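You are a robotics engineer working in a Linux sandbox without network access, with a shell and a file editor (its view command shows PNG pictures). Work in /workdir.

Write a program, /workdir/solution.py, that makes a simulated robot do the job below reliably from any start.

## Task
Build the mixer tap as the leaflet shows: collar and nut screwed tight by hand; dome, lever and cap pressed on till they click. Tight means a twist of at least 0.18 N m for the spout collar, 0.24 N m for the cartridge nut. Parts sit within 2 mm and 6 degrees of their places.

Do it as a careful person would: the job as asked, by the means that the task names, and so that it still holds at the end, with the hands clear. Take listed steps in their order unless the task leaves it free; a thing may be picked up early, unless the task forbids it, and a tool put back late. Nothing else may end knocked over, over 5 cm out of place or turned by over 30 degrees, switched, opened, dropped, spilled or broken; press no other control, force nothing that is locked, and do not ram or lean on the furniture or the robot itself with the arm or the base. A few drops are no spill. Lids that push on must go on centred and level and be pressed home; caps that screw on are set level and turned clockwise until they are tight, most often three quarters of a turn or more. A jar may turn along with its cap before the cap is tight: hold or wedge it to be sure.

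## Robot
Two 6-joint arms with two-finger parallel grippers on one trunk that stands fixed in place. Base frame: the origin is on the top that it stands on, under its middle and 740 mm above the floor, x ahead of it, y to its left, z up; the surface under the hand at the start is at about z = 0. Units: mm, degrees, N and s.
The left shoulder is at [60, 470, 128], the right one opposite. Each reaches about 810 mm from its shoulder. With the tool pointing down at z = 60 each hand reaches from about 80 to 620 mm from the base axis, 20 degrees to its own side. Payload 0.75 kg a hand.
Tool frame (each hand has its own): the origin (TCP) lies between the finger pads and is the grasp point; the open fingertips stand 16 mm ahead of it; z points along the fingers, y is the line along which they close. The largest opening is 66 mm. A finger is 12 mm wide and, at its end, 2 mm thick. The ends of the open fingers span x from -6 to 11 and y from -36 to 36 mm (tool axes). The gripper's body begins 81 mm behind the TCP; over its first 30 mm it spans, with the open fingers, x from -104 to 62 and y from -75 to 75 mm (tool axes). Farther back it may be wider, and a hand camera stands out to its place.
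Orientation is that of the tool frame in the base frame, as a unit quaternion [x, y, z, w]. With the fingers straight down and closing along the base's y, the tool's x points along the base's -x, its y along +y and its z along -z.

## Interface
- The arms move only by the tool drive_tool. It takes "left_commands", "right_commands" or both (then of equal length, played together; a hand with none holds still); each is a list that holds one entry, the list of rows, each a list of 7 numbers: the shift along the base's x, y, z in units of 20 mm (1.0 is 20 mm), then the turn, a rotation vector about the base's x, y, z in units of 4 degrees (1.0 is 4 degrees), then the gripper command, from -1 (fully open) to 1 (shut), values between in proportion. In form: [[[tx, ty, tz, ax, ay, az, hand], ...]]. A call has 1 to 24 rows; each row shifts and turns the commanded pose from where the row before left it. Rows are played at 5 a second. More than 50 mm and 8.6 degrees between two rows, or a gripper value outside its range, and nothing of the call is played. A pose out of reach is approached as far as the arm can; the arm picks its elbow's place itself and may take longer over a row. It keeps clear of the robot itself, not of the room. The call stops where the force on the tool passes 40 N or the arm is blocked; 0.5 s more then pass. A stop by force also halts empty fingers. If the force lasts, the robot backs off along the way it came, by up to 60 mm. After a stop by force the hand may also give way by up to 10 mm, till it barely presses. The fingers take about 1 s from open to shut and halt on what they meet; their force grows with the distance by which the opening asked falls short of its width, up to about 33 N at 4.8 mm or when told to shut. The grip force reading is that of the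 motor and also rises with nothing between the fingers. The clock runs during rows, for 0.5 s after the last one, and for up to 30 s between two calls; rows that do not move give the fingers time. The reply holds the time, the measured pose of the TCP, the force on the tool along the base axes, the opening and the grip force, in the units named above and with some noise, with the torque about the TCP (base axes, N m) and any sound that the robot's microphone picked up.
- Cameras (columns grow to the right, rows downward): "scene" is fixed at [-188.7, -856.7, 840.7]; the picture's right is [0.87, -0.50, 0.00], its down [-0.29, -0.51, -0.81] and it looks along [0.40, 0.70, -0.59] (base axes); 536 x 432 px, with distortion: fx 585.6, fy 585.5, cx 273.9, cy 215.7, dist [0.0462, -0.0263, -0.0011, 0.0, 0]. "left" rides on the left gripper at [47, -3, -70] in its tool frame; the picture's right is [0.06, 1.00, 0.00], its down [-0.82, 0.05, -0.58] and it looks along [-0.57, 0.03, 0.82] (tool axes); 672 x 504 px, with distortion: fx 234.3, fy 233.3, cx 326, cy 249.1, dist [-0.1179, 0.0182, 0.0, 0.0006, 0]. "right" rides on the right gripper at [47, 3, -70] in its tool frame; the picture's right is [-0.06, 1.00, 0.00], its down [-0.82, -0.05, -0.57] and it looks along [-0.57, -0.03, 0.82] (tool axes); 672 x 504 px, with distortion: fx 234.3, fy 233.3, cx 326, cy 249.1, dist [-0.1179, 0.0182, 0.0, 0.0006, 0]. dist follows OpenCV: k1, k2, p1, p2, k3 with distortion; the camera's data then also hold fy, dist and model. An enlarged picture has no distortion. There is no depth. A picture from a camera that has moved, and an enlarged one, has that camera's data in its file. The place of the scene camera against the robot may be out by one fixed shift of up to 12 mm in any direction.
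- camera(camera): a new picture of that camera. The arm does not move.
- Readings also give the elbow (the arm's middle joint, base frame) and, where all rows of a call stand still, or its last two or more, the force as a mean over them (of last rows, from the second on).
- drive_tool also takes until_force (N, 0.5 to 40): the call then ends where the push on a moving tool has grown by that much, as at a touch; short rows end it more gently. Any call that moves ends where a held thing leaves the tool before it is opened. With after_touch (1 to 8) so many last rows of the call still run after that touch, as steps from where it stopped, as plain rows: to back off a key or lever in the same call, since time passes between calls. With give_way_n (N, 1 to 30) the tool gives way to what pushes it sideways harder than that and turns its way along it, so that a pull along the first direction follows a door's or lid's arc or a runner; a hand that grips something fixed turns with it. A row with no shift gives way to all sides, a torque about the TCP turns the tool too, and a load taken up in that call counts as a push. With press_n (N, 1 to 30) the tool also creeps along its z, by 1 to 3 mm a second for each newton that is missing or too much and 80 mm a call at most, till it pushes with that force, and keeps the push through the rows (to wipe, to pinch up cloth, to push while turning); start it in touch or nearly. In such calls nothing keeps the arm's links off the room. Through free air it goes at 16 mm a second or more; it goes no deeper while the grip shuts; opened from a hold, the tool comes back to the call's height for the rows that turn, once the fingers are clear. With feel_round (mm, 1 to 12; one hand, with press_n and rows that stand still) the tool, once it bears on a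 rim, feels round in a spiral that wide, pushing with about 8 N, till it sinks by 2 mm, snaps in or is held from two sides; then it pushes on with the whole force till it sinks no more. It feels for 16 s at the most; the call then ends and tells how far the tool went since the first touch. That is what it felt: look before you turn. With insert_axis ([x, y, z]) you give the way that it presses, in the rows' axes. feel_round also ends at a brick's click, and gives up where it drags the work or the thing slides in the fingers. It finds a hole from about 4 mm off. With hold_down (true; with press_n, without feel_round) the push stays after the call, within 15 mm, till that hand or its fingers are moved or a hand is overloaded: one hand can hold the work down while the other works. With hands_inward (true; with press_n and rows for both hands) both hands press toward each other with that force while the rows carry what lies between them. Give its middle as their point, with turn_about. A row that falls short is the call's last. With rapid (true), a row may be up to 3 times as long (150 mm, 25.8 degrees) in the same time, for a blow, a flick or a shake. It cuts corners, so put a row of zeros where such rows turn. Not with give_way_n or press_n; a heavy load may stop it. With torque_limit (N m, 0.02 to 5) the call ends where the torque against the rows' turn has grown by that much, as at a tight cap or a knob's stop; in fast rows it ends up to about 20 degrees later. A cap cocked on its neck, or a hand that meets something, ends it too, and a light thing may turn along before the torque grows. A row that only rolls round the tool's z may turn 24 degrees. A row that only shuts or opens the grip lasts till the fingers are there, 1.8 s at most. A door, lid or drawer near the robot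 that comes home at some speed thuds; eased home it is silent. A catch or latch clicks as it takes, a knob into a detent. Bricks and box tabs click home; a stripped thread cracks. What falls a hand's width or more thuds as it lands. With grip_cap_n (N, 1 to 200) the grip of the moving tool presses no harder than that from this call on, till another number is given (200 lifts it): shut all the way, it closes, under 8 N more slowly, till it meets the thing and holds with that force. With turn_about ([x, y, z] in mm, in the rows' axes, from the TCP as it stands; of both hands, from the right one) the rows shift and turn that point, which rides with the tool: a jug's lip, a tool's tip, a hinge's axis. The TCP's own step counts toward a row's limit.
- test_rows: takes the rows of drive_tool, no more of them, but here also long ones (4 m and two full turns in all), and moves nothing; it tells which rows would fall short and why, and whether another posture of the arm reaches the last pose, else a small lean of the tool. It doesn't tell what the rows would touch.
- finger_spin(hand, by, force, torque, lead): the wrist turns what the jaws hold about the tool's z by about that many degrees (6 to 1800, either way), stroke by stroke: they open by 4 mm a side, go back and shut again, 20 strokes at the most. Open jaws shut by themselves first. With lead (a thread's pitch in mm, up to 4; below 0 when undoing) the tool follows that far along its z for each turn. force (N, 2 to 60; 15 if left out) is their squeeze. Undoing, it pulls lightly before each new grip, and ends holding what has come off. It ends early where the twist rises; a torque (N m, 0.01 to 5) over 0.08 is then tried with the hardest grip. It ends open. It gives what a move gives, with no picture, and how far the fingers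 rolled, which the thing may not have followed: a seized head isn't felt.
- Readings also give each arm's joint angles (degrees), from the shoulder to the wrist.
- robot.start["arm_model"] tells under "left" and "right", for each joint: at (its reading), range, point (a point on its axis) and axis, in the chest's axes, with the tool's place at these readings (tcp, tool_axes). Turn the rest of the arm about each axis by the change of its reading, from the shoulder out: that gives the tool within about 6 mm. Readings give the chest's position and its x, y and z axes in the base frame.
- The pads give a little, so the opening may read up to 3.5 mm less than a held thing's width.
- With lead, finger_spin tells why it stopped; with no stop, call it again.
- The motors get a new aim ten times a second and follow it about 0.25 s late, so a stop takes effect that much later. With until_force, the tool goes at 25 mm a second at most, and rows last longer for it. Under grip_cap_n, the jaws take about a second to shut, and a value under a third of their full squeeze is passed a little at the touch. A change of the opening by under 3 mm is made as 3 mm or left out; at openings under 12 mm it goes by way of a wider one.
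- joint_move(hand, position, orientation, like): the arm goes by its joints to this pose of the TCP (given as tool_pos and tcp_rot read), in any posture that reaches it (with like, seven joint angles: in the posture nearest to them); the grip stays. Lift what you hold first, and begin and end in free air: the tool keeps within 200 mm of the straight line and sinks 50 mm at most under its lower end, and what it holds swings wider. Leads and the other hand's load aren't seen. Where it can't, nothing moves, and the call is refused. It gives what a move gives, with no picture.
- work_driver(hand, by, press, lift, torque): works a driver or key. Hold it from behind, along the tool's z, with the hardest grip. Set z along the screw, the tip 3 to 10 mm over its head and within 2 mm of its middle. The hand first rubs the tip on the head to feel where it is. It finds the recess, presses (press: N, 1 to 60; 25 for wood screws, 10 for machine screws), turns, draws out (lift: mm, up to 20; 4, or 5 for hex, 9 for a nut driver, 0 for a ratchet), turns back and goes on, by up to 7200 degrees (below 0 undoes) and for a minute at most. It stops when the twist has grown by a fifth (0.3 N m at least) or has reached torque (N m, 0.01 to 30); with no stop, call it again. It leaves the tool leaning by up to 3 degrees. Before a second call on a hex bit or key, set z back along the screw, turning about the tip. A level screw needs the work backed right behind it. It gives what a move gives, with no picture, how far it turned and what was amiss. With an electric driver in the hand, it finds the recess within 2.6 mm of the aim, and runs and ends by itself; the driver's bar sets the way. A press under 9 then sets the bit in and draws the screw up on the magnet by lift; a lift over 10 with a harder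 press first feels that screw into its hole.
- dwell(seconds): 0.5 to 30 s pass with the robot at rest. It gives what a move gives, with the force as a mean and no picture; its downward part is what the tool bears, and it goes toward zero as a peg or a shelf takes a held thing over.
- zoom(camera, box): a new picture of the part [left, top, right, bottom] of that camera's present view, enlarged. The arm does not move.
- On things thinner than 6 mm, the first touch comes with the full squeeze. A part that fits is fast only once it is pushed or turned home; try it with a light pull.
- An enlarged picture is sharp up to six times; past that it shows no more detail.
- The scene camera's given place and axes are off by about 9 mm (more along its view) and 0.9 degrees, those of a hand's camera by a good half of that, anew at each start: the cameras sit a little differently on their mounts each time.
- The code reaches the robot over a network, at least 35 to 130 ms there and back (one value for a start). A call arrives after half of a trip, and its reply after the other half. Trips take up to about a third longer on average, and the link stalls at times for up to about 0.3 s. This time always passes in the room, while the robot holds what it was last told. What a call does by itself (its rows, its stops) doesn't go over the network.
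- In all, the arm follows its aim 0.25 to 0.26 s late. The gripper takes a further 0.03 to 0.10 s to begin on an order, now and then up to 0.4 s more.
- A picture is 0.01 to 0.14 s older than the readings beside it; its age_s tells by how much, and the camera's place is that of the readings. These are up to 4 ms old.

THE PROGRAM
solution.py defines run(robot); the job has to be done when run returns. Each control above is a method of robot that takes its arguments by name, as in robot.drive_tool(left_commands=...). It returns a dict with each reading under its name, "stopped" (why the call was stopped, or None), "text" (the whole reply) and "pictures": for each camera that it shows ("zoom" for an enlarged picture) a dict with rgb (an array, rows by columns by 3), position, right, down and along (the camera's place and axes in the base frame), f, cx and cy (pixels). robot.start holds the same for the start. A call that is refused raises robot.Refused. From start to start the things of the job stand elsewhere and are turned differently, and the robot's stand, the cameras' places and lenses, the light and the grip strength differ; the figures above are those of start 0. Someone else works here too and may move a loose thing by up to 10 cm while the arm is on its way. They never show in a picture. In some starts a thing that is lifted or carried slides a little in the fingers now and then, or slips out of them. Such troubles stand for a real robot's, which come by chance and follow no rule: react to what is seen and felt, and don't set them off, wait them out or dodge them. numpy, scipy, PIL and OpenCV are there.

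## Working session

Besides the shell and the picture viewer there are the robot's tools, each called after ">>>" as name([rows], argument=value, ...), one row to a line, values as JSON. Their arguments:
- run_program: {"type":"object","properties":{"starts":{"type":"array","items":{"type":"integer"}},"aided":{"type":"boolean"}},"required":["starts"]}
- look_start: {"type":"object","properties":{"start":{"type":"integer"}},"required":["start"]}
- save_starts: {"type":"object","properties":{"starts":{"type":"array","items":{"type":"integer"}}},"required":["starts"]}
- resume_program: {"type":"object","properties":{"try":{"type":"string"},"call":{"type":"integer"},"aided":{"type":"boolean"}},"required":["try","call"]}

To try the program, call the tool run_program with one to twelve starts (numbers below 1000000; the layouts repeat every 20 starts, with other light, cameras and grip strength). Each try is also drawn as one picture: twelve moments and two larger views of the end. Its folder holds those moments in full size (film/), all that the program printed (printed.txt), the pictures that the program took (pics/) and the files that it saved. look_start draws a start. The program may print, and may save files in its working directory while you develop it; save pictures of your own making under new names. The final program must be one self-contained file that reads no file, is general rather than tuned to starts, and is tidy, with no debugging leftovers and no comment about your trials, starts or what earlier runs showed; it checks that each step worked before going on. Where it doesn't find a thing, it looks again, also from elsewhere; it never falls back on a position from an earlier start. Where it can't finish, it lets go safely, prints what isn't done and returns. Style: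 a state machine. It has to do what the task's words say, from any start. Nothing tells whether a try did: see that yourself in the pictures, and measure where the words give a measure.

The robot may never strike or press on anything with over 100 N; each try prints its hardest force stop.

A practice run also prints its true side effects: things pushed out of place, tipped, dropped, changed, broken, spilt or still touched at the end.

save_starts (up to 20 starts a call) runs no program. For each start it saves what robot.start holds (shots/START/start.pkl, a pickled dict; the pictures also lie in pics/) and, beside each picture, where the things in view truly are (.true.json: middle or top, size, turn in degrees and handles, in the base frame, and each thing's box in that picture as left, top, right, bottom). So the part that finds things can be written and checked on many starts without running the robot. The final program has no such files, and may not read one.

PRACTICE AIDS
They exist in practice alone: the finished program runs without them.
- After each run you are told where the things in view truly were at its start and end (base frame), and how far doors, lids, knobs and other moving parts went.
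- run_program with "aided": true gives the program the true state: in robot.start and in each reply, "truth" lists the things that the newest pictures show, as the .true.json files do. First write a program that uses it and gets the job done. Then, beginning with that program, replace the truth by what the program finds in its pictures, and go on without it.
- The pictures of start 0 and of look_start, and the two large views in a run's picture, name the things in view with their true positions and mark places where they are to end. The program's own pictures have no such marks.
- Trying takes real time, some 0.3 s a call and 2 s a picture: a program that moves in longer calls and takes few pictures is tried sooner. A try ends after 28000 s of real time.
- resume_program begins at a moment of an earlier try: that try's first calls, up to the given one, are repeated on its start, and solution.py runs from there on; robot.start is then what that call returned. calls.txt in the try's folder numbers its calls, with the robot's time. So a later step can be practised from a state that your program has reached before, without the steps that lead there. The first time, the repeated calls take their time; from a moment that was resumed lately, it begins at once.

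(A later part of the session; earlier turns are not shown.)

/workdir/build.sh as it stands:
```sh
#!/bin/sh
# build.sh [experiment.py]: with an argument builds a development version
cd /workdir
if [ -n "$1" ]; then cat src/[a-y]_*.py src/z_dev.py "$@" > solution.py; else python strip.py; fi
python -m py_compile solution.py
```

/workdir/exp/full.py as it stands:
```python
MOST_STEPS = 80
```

>>> run_program(starts=[1012,1013,1014,1015,1016,1017,1018,1019,1020,1021,1022,1023])

```text
start 1012: the program ran to its end; ended at 1036 s after 568 calls; force stops 0; side effects: none; picture: runs/050_start1012/film.png
truly, at the start (base frame, mm): slide ring middle [470.0, 255.0, 27.0], turned 180.0 degrees; tap spout middle [416.0, 155.0, 52.0], turned -90.0 degrees; slide ring middle [380.0, 255.0, 27.0], turned 180.0 degrees; tap cartridge middle [362.0, -212.0, 54.0], turned -148.0 degrees; spout collar middle [203.0, 148.0, 17.0], turned 13.0 degrees; cartridge nut middle [496.0, -92.0, 23.0], turned -19.0 degrees; dome cover middle [543.0, -208.0, 18.0], turned 159.0 degrees; tap lever middle [447.0, -275.0, 32.0], turned -90.0 degrees; lever cap middle [330.0, -265.0, 26.0], turned -90.0 degrees; tap body middle [370.0, -15.0, 87.0], turned -90.0 degrees; tap parts board middle [370.0, -15.0, 31.0], turned -90.0 degrees; mixer tap leaflet middle [690.0, -15.0, 133.0], turned -90.0 degrees
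truly, at the end (base frame, mm): slide ring middle [370.0, -13.0, 93.0], turned 96.0 degrees; tap spout middle [295.0, -15.0, 136.0], turned -89.0 degrees; slide ring middle [369.0, -14.0, 146.0], turned 68.0 degrees; tap cartridge middle [370.0, -14.0, 157.0], turned -91.0 degrees; spout collar middle [370.0, -13.0, 156.0], turned 119.0 degrees; cartridge nut middle [370.0, -13.0, 164.0], turned 15.0 degrees; dome cover middle [370.0, -13.0, 173.0], turned -160.0 degrees; tap lever middle [328.0, -13.0, 204.0], turned -91.0 degrees; lever cap middle [370.0, -14.0, 212.0], turned -122.0 degrees; tap body middle [370.0, -13.0, 87.0], turned -90.0 degrees; tap parts board middle [369.0, -15.0, 31.0], turned -90.0 degrees; orange t-shirt middle [672.0, -434.0, 44.0], its own corners (two of the hem, then the upper outer ends) [[680.0, -527.0, 3.0], [654.0, -423.0, 2.0], [801.0, -514.0, 12.0], [613.0, -502.0, 1.0]], the middle of its top edge [704.0, -323.0, 5.0], 12% lying open
The tap is built.

start 1013: the program ran to its end; ended at 1730 s after 892 calls; force stops 0; side effects: none; picture: runs/050_start1013/film.png
truly, at the start (base frame, mm): slide ring middle [470.0, 255.0, 27.0], turned 180.0 degrees; tap spout middle [416.0, 155.0, 52.0], turned -90.0 degrees; slide ring middle [380.0, 255.0, 27.0], turned 180.0 degrees; tap cartridge middle [340.0, -175.0, 56.0], turned -90.0 degrees; spout collar middle [202.0, 233.0, 16.0], turned 42.0 degrees; cartridge nut middle [420.0, -175.0, 23.0], turned -90.0 degrees; dome cover middle [499.0, -140.0, 22.0], turned -11.0 degrees; tap lever middle [447.0, -275.0, 32.0], turned -90.0 degrees; lever cap middle [330.0, -265.0, 26.0], turned -90.0 degrees; tap body middle [370.0, -15.0, 87.0], turned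 -90.0 degrees; tap parts board middle [370.0, -15.0, 31.0], turned -90.0 degrees
truly, at the end (base frame, mm): slide ring middle [369.0, -14.0, 146.0], turned 158.0 degrees; tap spout middle [295.0, -15.0, 136.0], turned -89.0 degrees; slide ring middle [370.0, -14.0, 93.0], turned -157.0 degrees; spout collar middle [369.0, -13.0, 156.0], turned 178.0 degrees; dome cover middle [369.0, -13.0, 173.0], turned 3.0 degrees; tap lever middle [327.0, -12.0, 204.0], turned -92.0 degrees; lever cap middle [369.0, -13.0, 212.0], turned 104.0 degrees; tap body middle [369.0, -13.0, 87.0], turned -90.0 degrees; tap parts board middle [370.0, -15.0, 31.0], turned -90.0 degrees; orange t-shirt middle [672.0, -434.0, 44.0], its own corners (two of the hem, then the upper outer ends) [[680.0, -527.0, 3.0], [654.0, -423.0, 2.0], [801.0, -514.0, 12.0], [613.0, -502.0, 1.0]], the middle of its top edge [704.0, -323.0, 5.0], 12% lying open
spout, bring: the left arm stopped: stopped in row 6 (left hand): the held thing left the tool; the commanded pose is now the measured one
spout, locate: it is not here
spout, locate: it is not here
spout, grasp: the left arm stopped: stopped in row 10 (left hand): the held thing left the tool; the commanded pose is now the measured one
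collar, grasp: the left arm stopped: stopped in row 9 (left hand): the held thing left the tool; the commanded pose is now the measured one
cap, bring: the right arm stopped: stopped in row 11 (right hand): the held thing left the tool; the commanded pose is now the measured one
cap, grasp: the fingers did not close on it
The tap is built.

start 1014: the program ran to its end; ended at 1618 s after 789 calls; force stops 0; side effects: none; picture: runs/050_start1014/film.png
truly, at the start (base frame, mm): slide ring middle [470.0, 255.0, 27.0], turned 180.0 degrees; tap spout middle [416.0, 155.0, 52.0], turned -90.0 degrees; slide ring middle [380.0, 255.0, 27.0], turned 180.0 degrees; tap cartridge middle [499.0, 88.0, 54.0], turned -98.0 degrees; spout collar middle [174.0, 159.0, 7.0], turned -50.0 degrees; cartridge nut middle [385.0, -174.0, 23.0], turned -97.0 degrees; dome cover middle [460.0, -156.0, 22.0], turned -123.0 degrees; tap lever middle [447.0, -275.0, 31.0], turned -90.0 degrees; lever cap middle [330.0, -265.0, 26.0], turned -90.0 degrees; tap body middle [370.0, -15.0, 87.0], turned -90.0 degrees; tap parts board middle [370.0, -15.0, 31.0], turned -90.0 degrees; mixer tap leaflet middle [680.0, 62.0, 133.0], turned -87.0 degrees
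truly, at the end (base frame, mm): tap spout middle [295.0, -12.0, 136.0], turned -92.0 degrees; slide ring middle [369.0, -14.0, 146.0], turned 88.0 degrees; spout collar middle [369.0, -14.0, 156.0], turned -97.0 degrees; dome cover middle [369.0, -14.0, 173.0], turned -99.0 degrees; tap lever middle [327.0, -14.0, 204.0], turned -91.0 degrees; lever cap middle [369.0, -14.0, 212.0], turned -24.0 degrees; tap body middle [369.0, -14.0, 87.0], turned -90.0 degrees; tap parts board middle [370.0, -15.0, 31.0], turned -90.0 degrees; orange t-shirt middle [672.0, -434.0, 44.0], its own corners (two of the hem, then the upper outer ends) [[680.0, -527.0, 3.0], [654.0, -423.0, 2.0], [801.0, -514.0, 12.0], [613.0, -502.0, 1.0]], the middle of its top edge [704.0, -323.0, 5.0], 12% lying open
lever, grasp: the right arm stopped: stopped in row 14 (right hand): the held thing left the tool; the commanded pose is now the measured one
lever, locate: it is not here
lever, grasp: the right arm stopped: stopped in row 11 (right hand): the held thing left the tool; the commanded pose is now the measured one
lever, locate: it is not here
The tap is built.

start 1015: the program ran to its end; ended at 1121 s after 623 calls; force stops 0; side effects: none; picture: runs/050_start1015/film.png
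truly, at the start (base frame, mm): slide ring middle [470.0, 255.0, 27.0], turned 180.0 degrees; tap spout middle [416.0, 155.0, 52.0], turned -90.0 degrees; slide ring middle [380.0, 255.0, 27.0], turned 180.0 degrees; tap cartridge middle [509.0, -184.0, 54.0], turned -164.0 degrees; spout collar middle [225.0, 136.0, 19.0], turned -166.0 degrees; cartridge nut middle [406.0, -202.0, 23.0], turned -19.0 degrees; dome cover middle [509.0, -40.0, 22.0], turned -121.0 degrees; tap lever middle [447.0, -275.0, 32.0], turned -90.0 degrees; lever cap middle [330.0, -265.0, 26.0], turned -90.0 degrees; tap body middle [370.0, -15.0, 87.0], turned -90.0 degrees; tap parts board middle [370.0, -15.0, 31.0], turned -90.0 degrees; mixer tap leaflet middle [671.0, 13.0, 133.0], turned -90.0 degrees
truly, at the end (base frame, mm): slide ring middle [368.0, -17.0, 93.0], turned 177.0 degrees; tap spout middle [294.0, -16.0, 136.0], turned -91.0 degrees; slide ring middle [367.0, -17.0, 146.0], turned 179.0 degrees; tap cartridge middle [367.0, -18.0, 157.0], turned -93.0 degrees; spout collar middle [368.0, -18.0, 156.0], turned 172.0 degrees; cartridge nut middle [368.0, -18.0, 164.0], turned 39.0 degrees; dome cover middle [368.0, -18.0, 173.0], turned -95.0 degrees; tap lever middle [325.0, -16.0, 204.0], turned -93.0 degrees; lever cap middle [367.0, -18.0, 212.0], turned -18.0 degrees; tap body middle [368.0, -18.0, 87.0], turned -91.0 degrees; tap parts board middle [370.0, -15.0, 31.0], turned -90.0 degrees; orange t-shirt middle [672.0, -434.0, 44.0], its own corners (two of the hem, then the upper outer ends) [[680.0, -527.0, 3.0], [654.0, -423.0, 2.0], [801.0, -514.0, 12.0], [613.0, -502.0, 1.0]], the middle of its top edge [704.0, -323.0, 5.0], 12% lying open
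The tap is built.

start 1016: the program ran to its end; ended at 1093 s after 598 calls; force stops 0; side effects: none; picture: runs/050_start1016/film.png
truly, at the start (base frame, mm): slide ring middle [470.0, 255.0, 27.0], turned 180.0 degrees; tap spout middle [416.0, 155.0, 52.0], turned -90.0 degrees; slide ring middle [380.0, 255.0, 27.0], turned 180.0 degrees; tap cartridge middle [523.0, -182.0, 53.0], turned -78.0 degrees; spout collar middle [270.0, 193.0, 19.0], turned 12.0 degrees; cartridge nut middle [514.0, -107.0, 23.0], turned 21.0 degrees; dome cover middle [449.0, -200.0, 22.0], turned 159.0 degrees; tap lever middle [447.0, -275.0, 32.0], turned -90.0 degrees; lever cap middle [330.0, -265.0, 26.0], turned -90.0 degrees; tap body middle [370.0, -15.0, 87.0], turned -90.0 degrees; tap parts board middle [370.0, -15.0, 31.0], turned -90.0 degrees; mixer tap leaflet middle [672.0, 17.0, 133.0], turned -88.0 degrees
truly, at the end (base frame, mm): slide ring middle [369.0, -13.0, 93.0], turned 107.0 degrees; tap spout middle [295.0, -14.0, 136.0], turned -90.0 degrees; slide ring middle [368.0, -14.0, 146.0], turned 90.0 degrees; tap cartridge middle [368.0, -14.0, 157.0], turned -91.0 degrees; spout collar middle [369.0, -13.0, 156.0], turned -50.0 degrees; cartridge nut middle [369.0, -13.0, 164.0], turned 32.0 degrees; dome cover middle [369.0, -13.0, 173.0], turned 165.0 degrees; tap lever middle [326.0, -13.0, 204.0], turned -91.0 degrees; lever cap middle [368.0, -14.0, 212.0], turned -124.0 degrees; tap body middle [369.0, -13.0, 87.0], turned -90.0 degrees; tap parts board middle [370.0, -15.0, 31.0], turned -90.0 degrees; orange t-shirt middle [672.0, -434.0, 44.0], its own corners (two of the hem, then the upper outer ends)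 [[680.0, -527.0, 3.0], [654.0, -423.0, 2.0], [801.0, -514.0, 12.0], [613.0, -502.0, 1.0]], the middle of its top edge [704.0, -323.0, 5.0], 12% lying open
The tap is built.

start 1017: the program ran to its end; ended at 1255 s after 678 calls; force stops 0; side effects: none; picture: runs/050_start1017/film.png
truly, at the start (base frame, mm): slide ring middle [470.0, 205.0, 27.0], turned 180.0 degrees; tap spout middle [416.0, 105.0, 52.0], turned -90.0 degrees; slide ring middle [380.0, 205.0, 27.0], turned 180.0 degrees; tap cartridge middle [619.0, -202.0, 18.0], turned 85.0 degrees; spout collar middle [186.0, 125.0, 13.0], turned -111.0 degrees; cartridge nut middle [413.0, -270.0, 23.0], turned 174.0 degrees; dome cover middle [508.0, -120.0, 22.0], turned -14.0 degrees; tap lever middle [447.0, -325.0, 32.0], turned -90.0 degrees; lever cap middle [330.0, -315.0, 26.0], turned -90.0 degrees; tap body middle [370.0, -65.0, 87.0], turned -90.0 degrees; tap parts board middle [370.0, -65.0, 31.0], turned -90.0 degrees; mixer tap leaflet middle [683.0, 50.0, 133.0], turned -85.0 degrees
truly, at the end (base frame, mm): slide ring middle [369.0, -65.0, 93.0], turned -158.0 degrees; tap spout middle [294.0, -64.0, 136.0], turned -91.0 degrees; slide ring middle [368.0, -65.0, 146.0], turned -159.0 degrees; tap cartridge middle [368.0, -65.0, 157.0], turned -91.0 degrees; spout collar middle [368.0, -64.0, 156.0], turned 180.0 degrees; cartridge nut middle [368.0, -64.0, 164.0], turned 164.0 degrees; dome cover middle [368.0, -64.0, 173.0], turned -2.0 degrees; tap lever middle [326.0, -64.0, 204.0], turned -91.0 degrees; lever cap middle [368.0, -65.0, 212.0], turned -81.0 degrees; tap body middle [368.0, -64.0, 87.0], turned -91.0 degrees; tap parts board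 middle [370.0, -65.0, 31.0], turned -90.0 degrees; orange t-shirt middle [672.0, -484.0, 44.0], its own corners (two of the hem, then the upper outer ends) [[680.0, -577.0, 3.0], [654.0, -473.0, 2.0], [801.0, -564.0, 12.0], [613.0, -552.0, 1.0]], the middle of its top edge [704.0, -373.0, 5.0], 12% lying open
cartridge, grasp: the right arm stopped: stopped in row 9 (right hand): the held thing left the tool; the commanded pose is now the measured one
The tap is built.

start 1018: the program ran to its end; ended at 1397 s after 737 calls; force stops 0; side effects: none; picture: runs/050_start1018/film.png
truly, at the start (base frame, mm): slide ring middle [470.0, 255.0, 27.0], turned 180.0 degrees; tap spout middle [416.0, 155.0, 52.0], turned -90.0 degrees; slide ring middle [380.0, 255.0, 27.0], turned 180.0 degrees; tap cartridge middle [345.0, -213.0, 54.0], turned 178.0 degrees; spout collar middle [259.0, 189.0, 19.0], turned 28.0 degrees; cartridge nut middle [396.0, -147.0, 23.0], turned -14.0 degrees; dome cover middle [524.0, -125.0, 22.0], turned -147.0 degrees; tap lever middle [447.0, -275.0, 32.0], turned -90.0 degrees; lever cap middle [330.0, -265.0, 26.0], turned -90.0 degrees; tap body middle [370.0, -15.0, 87.0], turned -90.0 degrees; tap parts board middle [370.0, -15.0, 31.0], turned -90.0 degrees; mixer tap leaflet middle [691.0, -2.0, 133.0], turned -91.0 degrees
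truly, at the end (base frame, mm): slide ring middle [371.0, -13.0, 93.0], turned -169.0 degrees; tap spout middle [296.0, -12.0, 136.0], turned -90.0 degrees; slide ring middle [370.0, -12.0, 146.0], turned 180.0 degrees; tap cartridge middle [370.0, -13.0, 157.0], turned -92.0 degrees; spout collar middle [370.0, -13.0, 156.0], turned -31.0 degrees; cartridge nut middle [370.0, -13.0, 164.0], turned -64.0 degrees; dome cover middle [370.0, -13.0, 173.0], turned -122.0 degrees; tap lever middle [328.0, -12.0, 204.0], turned -91.0 degrees; lever cap middle [370.0, -13.0, 212.0], turned -125.0 degrees; tap body middle [370.0, -13.0, 87.0], turned -91.0 degrees; tap parts board middle [370.0, -15.0, 31.0], turned -90.0 degrees; orange t-shirt middle [672.0, -434.0, 44.0], its own corners (two of the hem, then the upper outer ends) [[680.0, -527.0, 3.0], [654.0, -423.0, 2.0], [801.0, -514.0, 12.0], [613.0, -502.0, 1.0]], the middle of its top edge [704.0, -323.0, 5.0], 12% lying open
nut, grasp: the right arm stopped: stopped in row 9 (right hand): the held thing left the tool; the commanded pose is now the measured one
nut, grasp: it no longer lies as it did
nut, locate: it is not here
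dome, bring: the right arm stopped: stopped in row 1 (right hand): the held thing left the tool; the commanded pose is now the measured one
dome, locate: it is not here
The tap is built.

start 1019: the program ran to its end; ended at 1346 s after 704 calls; force stops 0; side effects: none; picture: runs/050_start1019/film.png
truly, at the start (base frame, mm): slide ring middle [470.0, 205.0, 27.0], turned 180.0 degrees; tap spout middle [416.0, 105.0, 52.0], turned -90.0 degrees; slide ring middle [380.0, 205.0, 27.0], turned 180.0 degrees; tap cartridge middle [424.0, -238.0, 54.0], turned -167.0 degrees; spout collar middle [268.0, 197.0, 19.0], turned 13.0 degrees; cartridge nut middle [507.0, -104.0, 23.0], turned -46.0 degrees; dome cover middle [498.0, -251.0, 22.0], turned -124.0 degrees; tap lever middle [447.0, -325.0, 32.0], turned -90.0 degrees; lever cap middle [330.0, -315.0, 26.0], turned -90.0 degrees; tap body middle [370.0, -65.0, 87.0], turned -90.0 degrees; tap parts board middle [370.0, -65.0, 31.0], turned -90.0 degrees; mixer tap leaflet middle [688.0, -68.0, 133.0], turned -91.0 degrees
truly, at the end (base frame, mm): slide ring middle [368.0, -66.0, 93.0], turned 104.0 degrees; tap spout middle [294.0, -64.0, 136.0], turned -92.0 degrees; slide ring middle [367.0, -67.0, 146.0], turned 65.0 degrees; tap cartridge middle [368.0, -67.0, 157.0], turned -95.0 degrees; spout collar middle [368.0, -67.0, 156.0], turned 7.0 degrees; cartridge nut middle [368.0, -67.0, 164.0], turned -14.0 degrees; dome cover middle [368.0, -67.0, 173.0], turned -94.0 degrees; tap lever middle [326.0, -64.0, 204.0], turned -94.0 degrees; lever cap middle [368.0, -67.0, 212.0], turned -70.0 degrees; tap body middle [368.0, -67.0, 87.0], turned -91.0 degrees; tap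 parts board middle [370.0, -65.0, 31.0], turned -90.0 degrees; orange t-shirt middle [672.0, -484.0, 44.0], its own corners (two of the hem, then the upper outer ends) [[680.0, -577.0, 3.0], [654.0, -473.0, 2.0], [801.0, -564.0, 12.0], [613.0, -552.0, 1.0]], the middle of its top edge [704.0, -373.0, 5.0], 12% lying open
spout, grasp: the left arm stopped: stopped in row 14 (left hand): the held thing left the tool; the commanded pose is now the measured one
spout, locate: it is not here
upper slide ring, insert: the hand does not settle over the tap
nut, grasp: the right arm stopped: stopped in row 8 (right hand): the held thing left the tool; the commanded pose is now the measured one
The tap is built.

start 1020: the program ran to its end; ended at 1344 s after 709 calls; force stops 0; side effects: none; picture: runs/050_start1020/film.png
truly, at the start (base frame, mm): slide ring middle [470.0, 255.0, 27.0], turned 180.0 degrees; tap spout middle [416.0, 155.0, 52.0], turned -90.0 degrees; slide ring middle [380.0, 255.0, 27.0], turned 180.0 degrees; tap cartridge middle [479.0, -133.0, 54.0], turned 5.0 degrees; spout collar middle [261.0, 224.0, 19.0], turned 115.0 degrees; cartridge nut middle [420.0, -175.0, 23.0], turned -90.0 degrees; dome cover middle [488.0, -208.0, 22.0], turned -101.0 degrees; tap lever middle [447.0, -275.0, 32.0], turned -90.0 degrees; lever cap middle [330.0, -265.0, 26.0], turned -90.0 degrees; tap body middle [370.0, -15.0, 87.0], turned -90.0 degrees; tap parts board middle [370.0, -15.0, 31.0], turned -90.0 degrees; mixer tap leaflet middle [672.0, -90.0, 133.0], turned -93.0 degrees
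truly, at the end (base frame, mm): slide ring middle [369.0, -15.0, 93.0], turned 109.0 degrees; tap spout middle [294.0, -14.0, 136.0], turned -90.0 degrees; slide ring middle [368.0, -15.0, 146.0], turned 67.0 degrees; tap cartridge middle [368.0, -16.0, 157.0], turned -93.0 degrees; spout collar middle [368.0, -15.0, 156.0], turned 26.0 degrees; cartridge nut middle [368.0, -15.0, 164.0], turned -112.0 degrees; dome cover middle [368.0, -15.0, 173.0], turned -92.0 degrees; tap lever middle [326.0, -14.0, 204.0], turned -92.0 degrees; lever cap middle [368.0, -16.0, 212.0], turned -118.0 degrees; tap body middle [368.0, -15.0, 87.0], turned -91.0 degrees; tap parts board middle [370.0, -15.0, 31.0], turned -90.0 degrees; orange t-shirt middle [672.0, -434.0, 44.0], its own corners (two of the hem, then the upper outer ends) [[680.0, -527.0, 3.0], [654.0, -423.0, 2.0], [801.0, -514.0, 12.0], [613.0, -502.0, 1.0]], the middle of its top edge [704.0, -323.0, 5.0], 12% lying open
spout, grasp: the left arm stopped: stopped in row 14 (left hand): the held thing left the tool; the commanded pose is now the measured one
spout, locate: it is not here
collar, grasp: it no longer lies as it did
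collar, examine: it is not where it was seen
The tap is built.

start 1021: the program ran to its end; ended at 1344 s after 725 calls; force stops 0; side effects: none; picture: runs/050_start1021/film.png
truly, at the start (base frame, mm): slide ring middle [470.0, 255.0, 27.0], turned 180.0 degrees; tap spout middle [416.0, 155.0, 52.0], turned -90.0 degrees; slide ring middle [380.0, 255.0, 27.0], turned 180.0 degrees; tap cartridge middle [495.0, -1.0, 54.0], turned -107.0 degrees; spout collar middle [275.0, 241.0, 19.0], turned 136.0 degrees; cartridge nut middle [513.0, -136.0, 23.0], turned -76.0 degrees; dome cover middle [520.0, -211.0, 22.0], turned 83.0 degrees; tap lever middle [447.0, -275.0, 32.0], turned -90.0 degrees; lever cap middle [330.0, -265.0, 26.0], turned -90.0 degrees; tap body middle [370.0, -15.0, 87.0], turned -90.0 degrees; tap parts board middle [370.0, -15.0, 31.0], turned -90.0 degrees; mixer tap leaflet middle [684.0, 42.0, 133.0], turned -86.0 degrees
truly, at the end (base frame, mm): slide ring middle [368.0, -13.0, 93.0], turned -140.0 degrees; tap spout middle [293.0, -13.0, 136.0], turned -90.0 degrees; slide ring middle [366.0, -14.0, 146.0], turned 67.0 degrees; tap cartridge middle [367.0, -14.0, 157.0], turned -93.0 degrees; spout collar middle [367.0, -13.0, 156.0], turned 66.0 degrees; cartridge nut middle [367.0, -13.0, 164.0], turned -76.0 degrees; dome cover middle [367.0, -13.0, 173.0], turned 97.0 degrees; tap lever middle [325.0, -12.0, 204.0], turned -93.0 degrees; lever cap middle [367.0, -14.0, 212.0], turned -114.0 degrees; tap body middle [367.0, -13.0, 87.0], turned -91.0 degrees; tap parts board middle [370.0, -15.0, 31.0], turned -90.0 degrees; orange t-shirt middle [672.0, -434.0, 44.0], its own corners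 (two of the hem, then the upper outer ends) [[680.0, -527.0, 3.0], [654.0, -423.0, 2.0], [801.0, -514.0, 12.0], [613.0, -502.0, 1.0]], the middle of its top edge [704.0, -323.0, 5.0], 12% lying open
lower slide ring, bring: the left arm stopped: stopped in row 15 (left hand): the held thing left the tool; the commanded pose is now the measured one
The tap is built.

start 1022: the program ran to its end; ended at 1129 s after 625 calls; force stops 0; side effects: none; picture: runs/050_start1022/film.png
truly, at the start (base frame, mm): slide ring middle [470.0, 255.0, 27.0], turned 180.0 degrees; tap spout middle [416.0, 155.0, 52.0], turned -90.0 degrees; slide ring middle [380.0, 255.0, 27.0], turned 180.0 degrees; tap cartridge middle [521.0, 68.0, 54.0], turned 40.0 degrees; spout collar middle [205.0, 202.0, 17.0], turned -40.0 degrees; cartridge nut middle [420.0, -211.0, 23.0], turned 131.0 degrees; dome cover middle [528.0, -195.0, 22.0], turned -160.0 degrees; tap lever middle [447.0, -275.0, 32.0], turned -90.0 degrees; lever cap middle [330.0, -265.0, 26.0], turned -90.0 degrees; tap body middle [370.0, -15.0, 87.0], turned -90.0 degrees; tap parts board middle [370.0, -15.0, 31.0], turned -90.0 degrees; mixer tap leaflet middle [690.0, -10.0, 133.0], turned -88.0 degrees
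truly, at the end (base frame, mm): slide ring middle [369.0, -14.0, 93.0], turned 109.0 degrees; tap spout middle [294.0, -15.0, 136.0], turned -90.0 degrees; slide ring middle [368.0, -15.0, 146.0], turned 57.0 degrees; tap cartridge middle [368.0, -15.0, 157.0], turned -91.0 degrees; spout collar middle [368.0, -15.0, 156.0], turned 85.0 degrees; dome cover middle [368.0, -15.0, 173.0], turned -156.0 degrees; tap lever middle [326.0, -15.0, 204.0], turned -91.0 degrees; lever cap middle [368.0, -15.0, 212.0], turned -121.0 degrees; tap body middle [368.0, -15.0, 87.0], turned -91.0 degrees; tap parts board middle [370.0, -15.0, 31.0], turned -90.0 degrees; orange t-shirt middle [672.0, -434.0, 44.0], its own corners (two of the hem, then the upper outer ends) [[680.0, -527.0, 3.0], [654.0, -423.0, 2.0], [801.0, -514.0, 12.0], [613.0, -502.0, 1.0]], the middle of its top edge [704.0, -323.0, 5.0], 12% lying open
The tap is built.

start 1023: the program ran to its end; ended at 1095 s after 641 calls; force stops 0; side effects: none; picture: runs/050_start1023/film.png
truly, at the start (base frame, mm): slide ring middle [470.0, 205.0, 27.0], turned 180.0 degrees; tap spout middle [416.0, 105.0, 52.0], turned -90.0 degrees; slide ring middle [380.0, 205.0, 27.0], turned 180.0 degrees; tap cartridge middle [516.0, -16.0, 54.0], turned 54.0 degrees; spout collar middle [260.0, 177.0, 19.0], turned -70.0 degrees; cartridge nut middle [420.0, -225.0, 23.0], turned -90.0 degrees; dome cover middle [535.0, -211.0, 21.0], turned 164.0 degrees; tap lever middle [447.0, -325.0, 32.0], turned -90.0 degrees; lever cap middle [330.0, -315.0, 26.0], turned -90.0 degrees; tap body middle [370.0, -65.0, 87.0], turned -90.0 degrees; tap parts board middle [370.0, -65.0, 31.0],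 turned -90.0 degrees; mixer tap leaflet middle [680.0, -92.0, 133.0], turned -91.0 degrees
truly, at the end (base frame, mm): slide ring middle [366.0, -63.0, 93.0], turned 95.0 degrees; tap spout middle [292.0, -60.0, 136.0], turned -92.0 degrees; slide ring middle [365.0, -63.0, 146.0], turned 65.0 degrees; tap cartridge middle [365.0, -63.0, 157.0], turned -92.0 degrees; spout collar middle [366.0, -63.0, 156.0], turned -85.0 degrees; dome cover middle [366.0, -63.0, 173.0], turned -141.0 degrees; tap lever middle [323.0, -62.0, 204.0], turned -92.0 degrees; lever cap middle [365.0, -63.0, 212.0], turned -70.0 degrees; tap body middle [366.0, -63.0, 87.0], turned -91.0 degrees; tap parts board middle [370.0, -65.0, 31.0], turned -90.0 degrees; orange t-shirt middle [672.0, -484.0, 44.0], its own corners (two of the hem, then the upper outer ends) [[680.0, -577.0, 3.0], [654.0, -473.0, 2.0], [801.0, -564.0, 12.0], [613.0, -552.0, 1.0]], the middle of its top edge [704.0, -373.0, 5.0], 12% lying open
The tap is built.
```

View /workdir/runs/050_start1014/film.png

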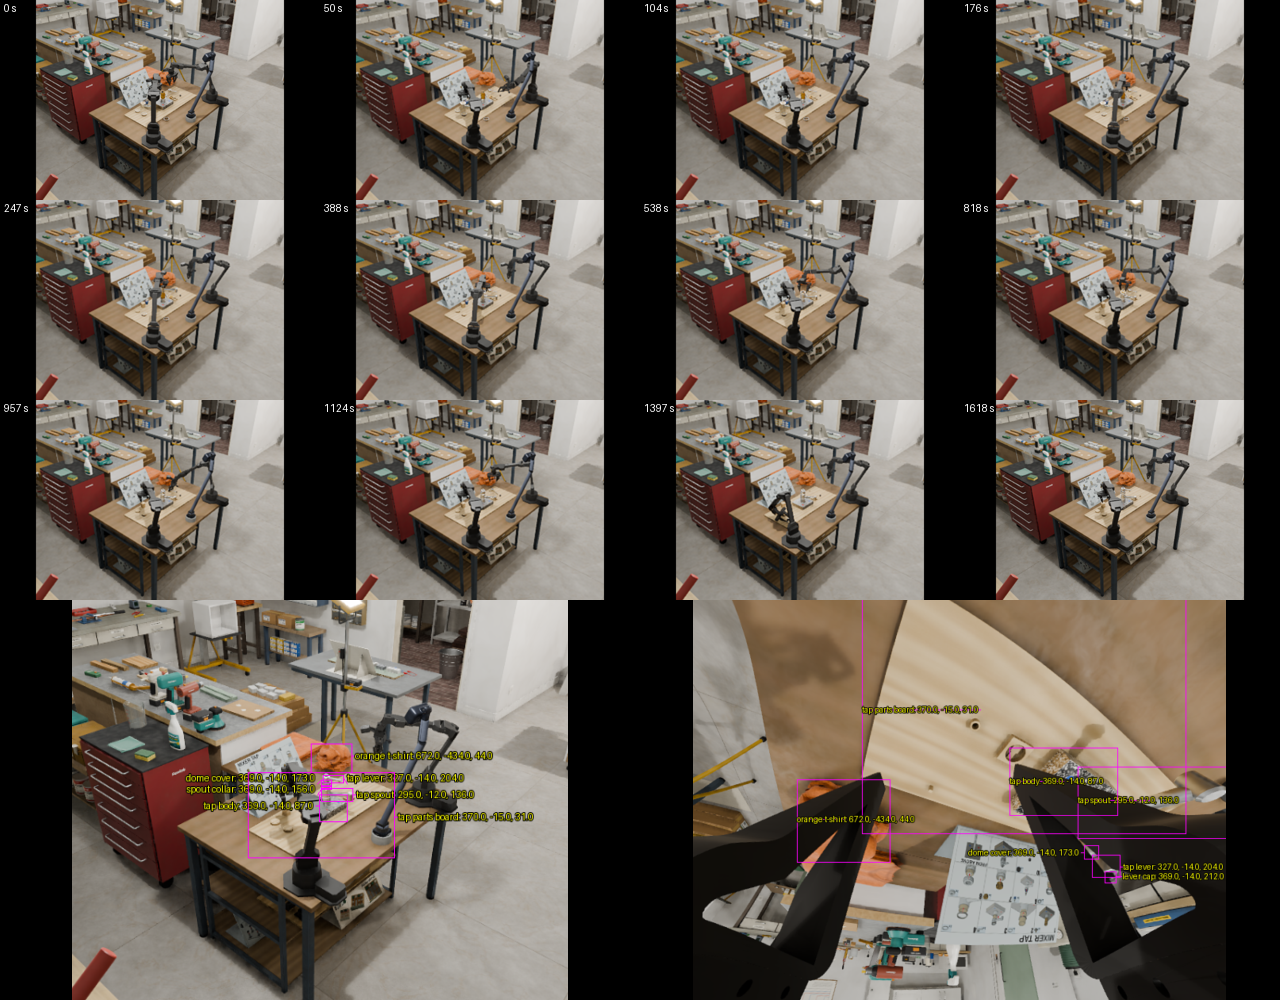

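View /workdir/runs/050_start1013/film.png

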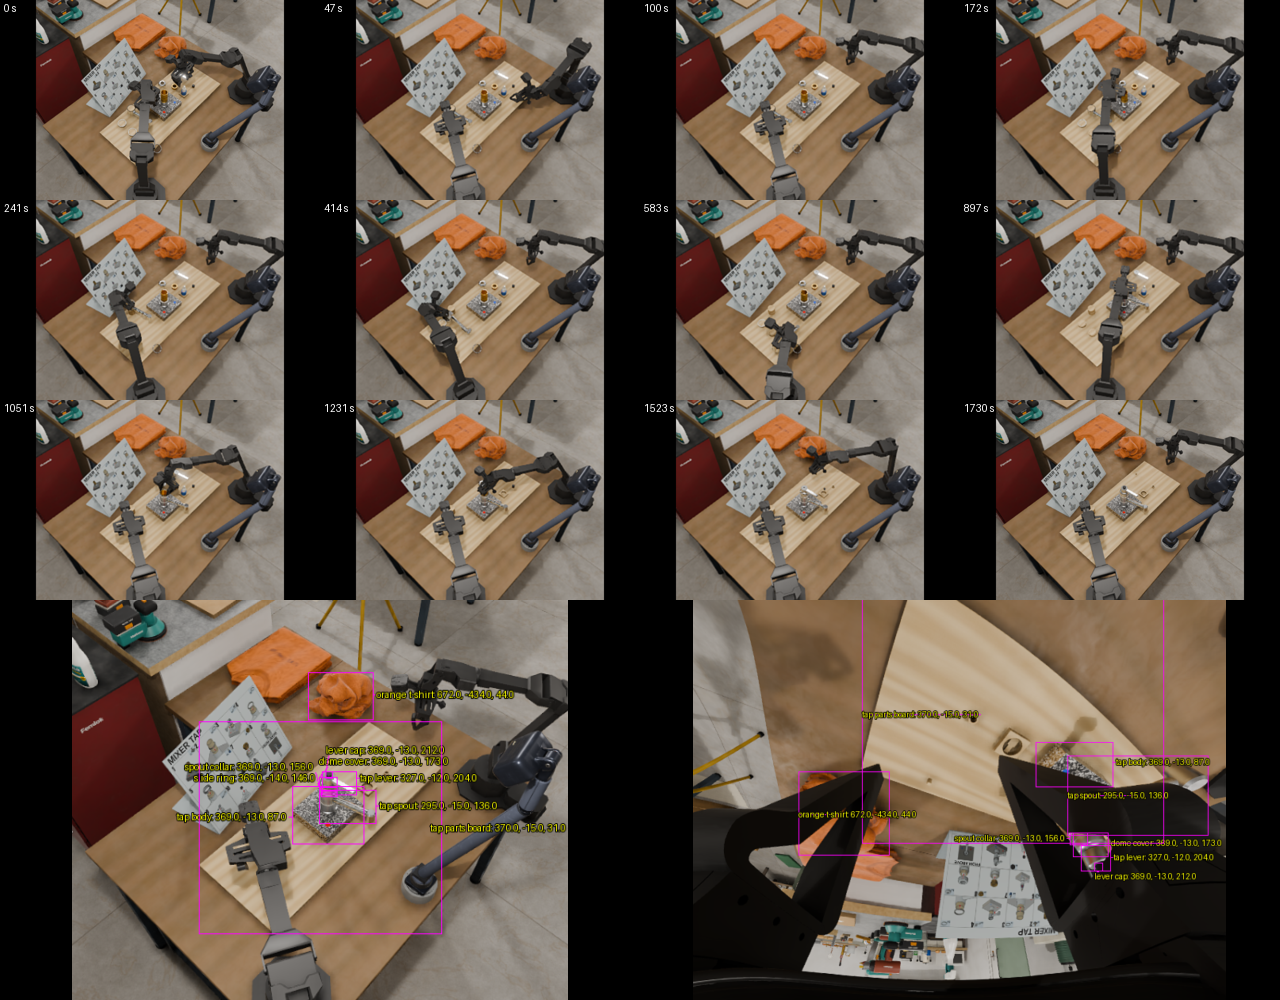

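```bash
cd /workdir
cmp solution.py final_050.py; ls runs/050_start1014 runs/050_start1014/film; sed -n 1,12p runs/050_start1014/calls.txt | cut -c1-250
```

```text
runs/050_start1014:
calls.txt
film
film.png
pics
printed.txt
solution.py

runs/050_start1014/film:
00_0s.png
01_50s.png
02_104s.png
03_176s.png
04_247s.png
05_388s.png
06_538s.png
07_818s.png
08_957s.png
09_1124s.png
10_1397s.png
11_1618s.png
1 0.9 s joint_move
2 3.8 s drive_tool
3 4.7 s joint_move
4 9.4 s drive_tool
5 9.5 s camera
6 13.5 s drive_tool
7 13.6 s camera
8 19.7 s drive_tool
9 21.3 s drive_tool
10 21.5 s camera
11 25.9 s drive_tool
12 26.0 s camera
```

```bash
cd /workdir && ./build.sh exp/full.py
```

```text
(no output)
```

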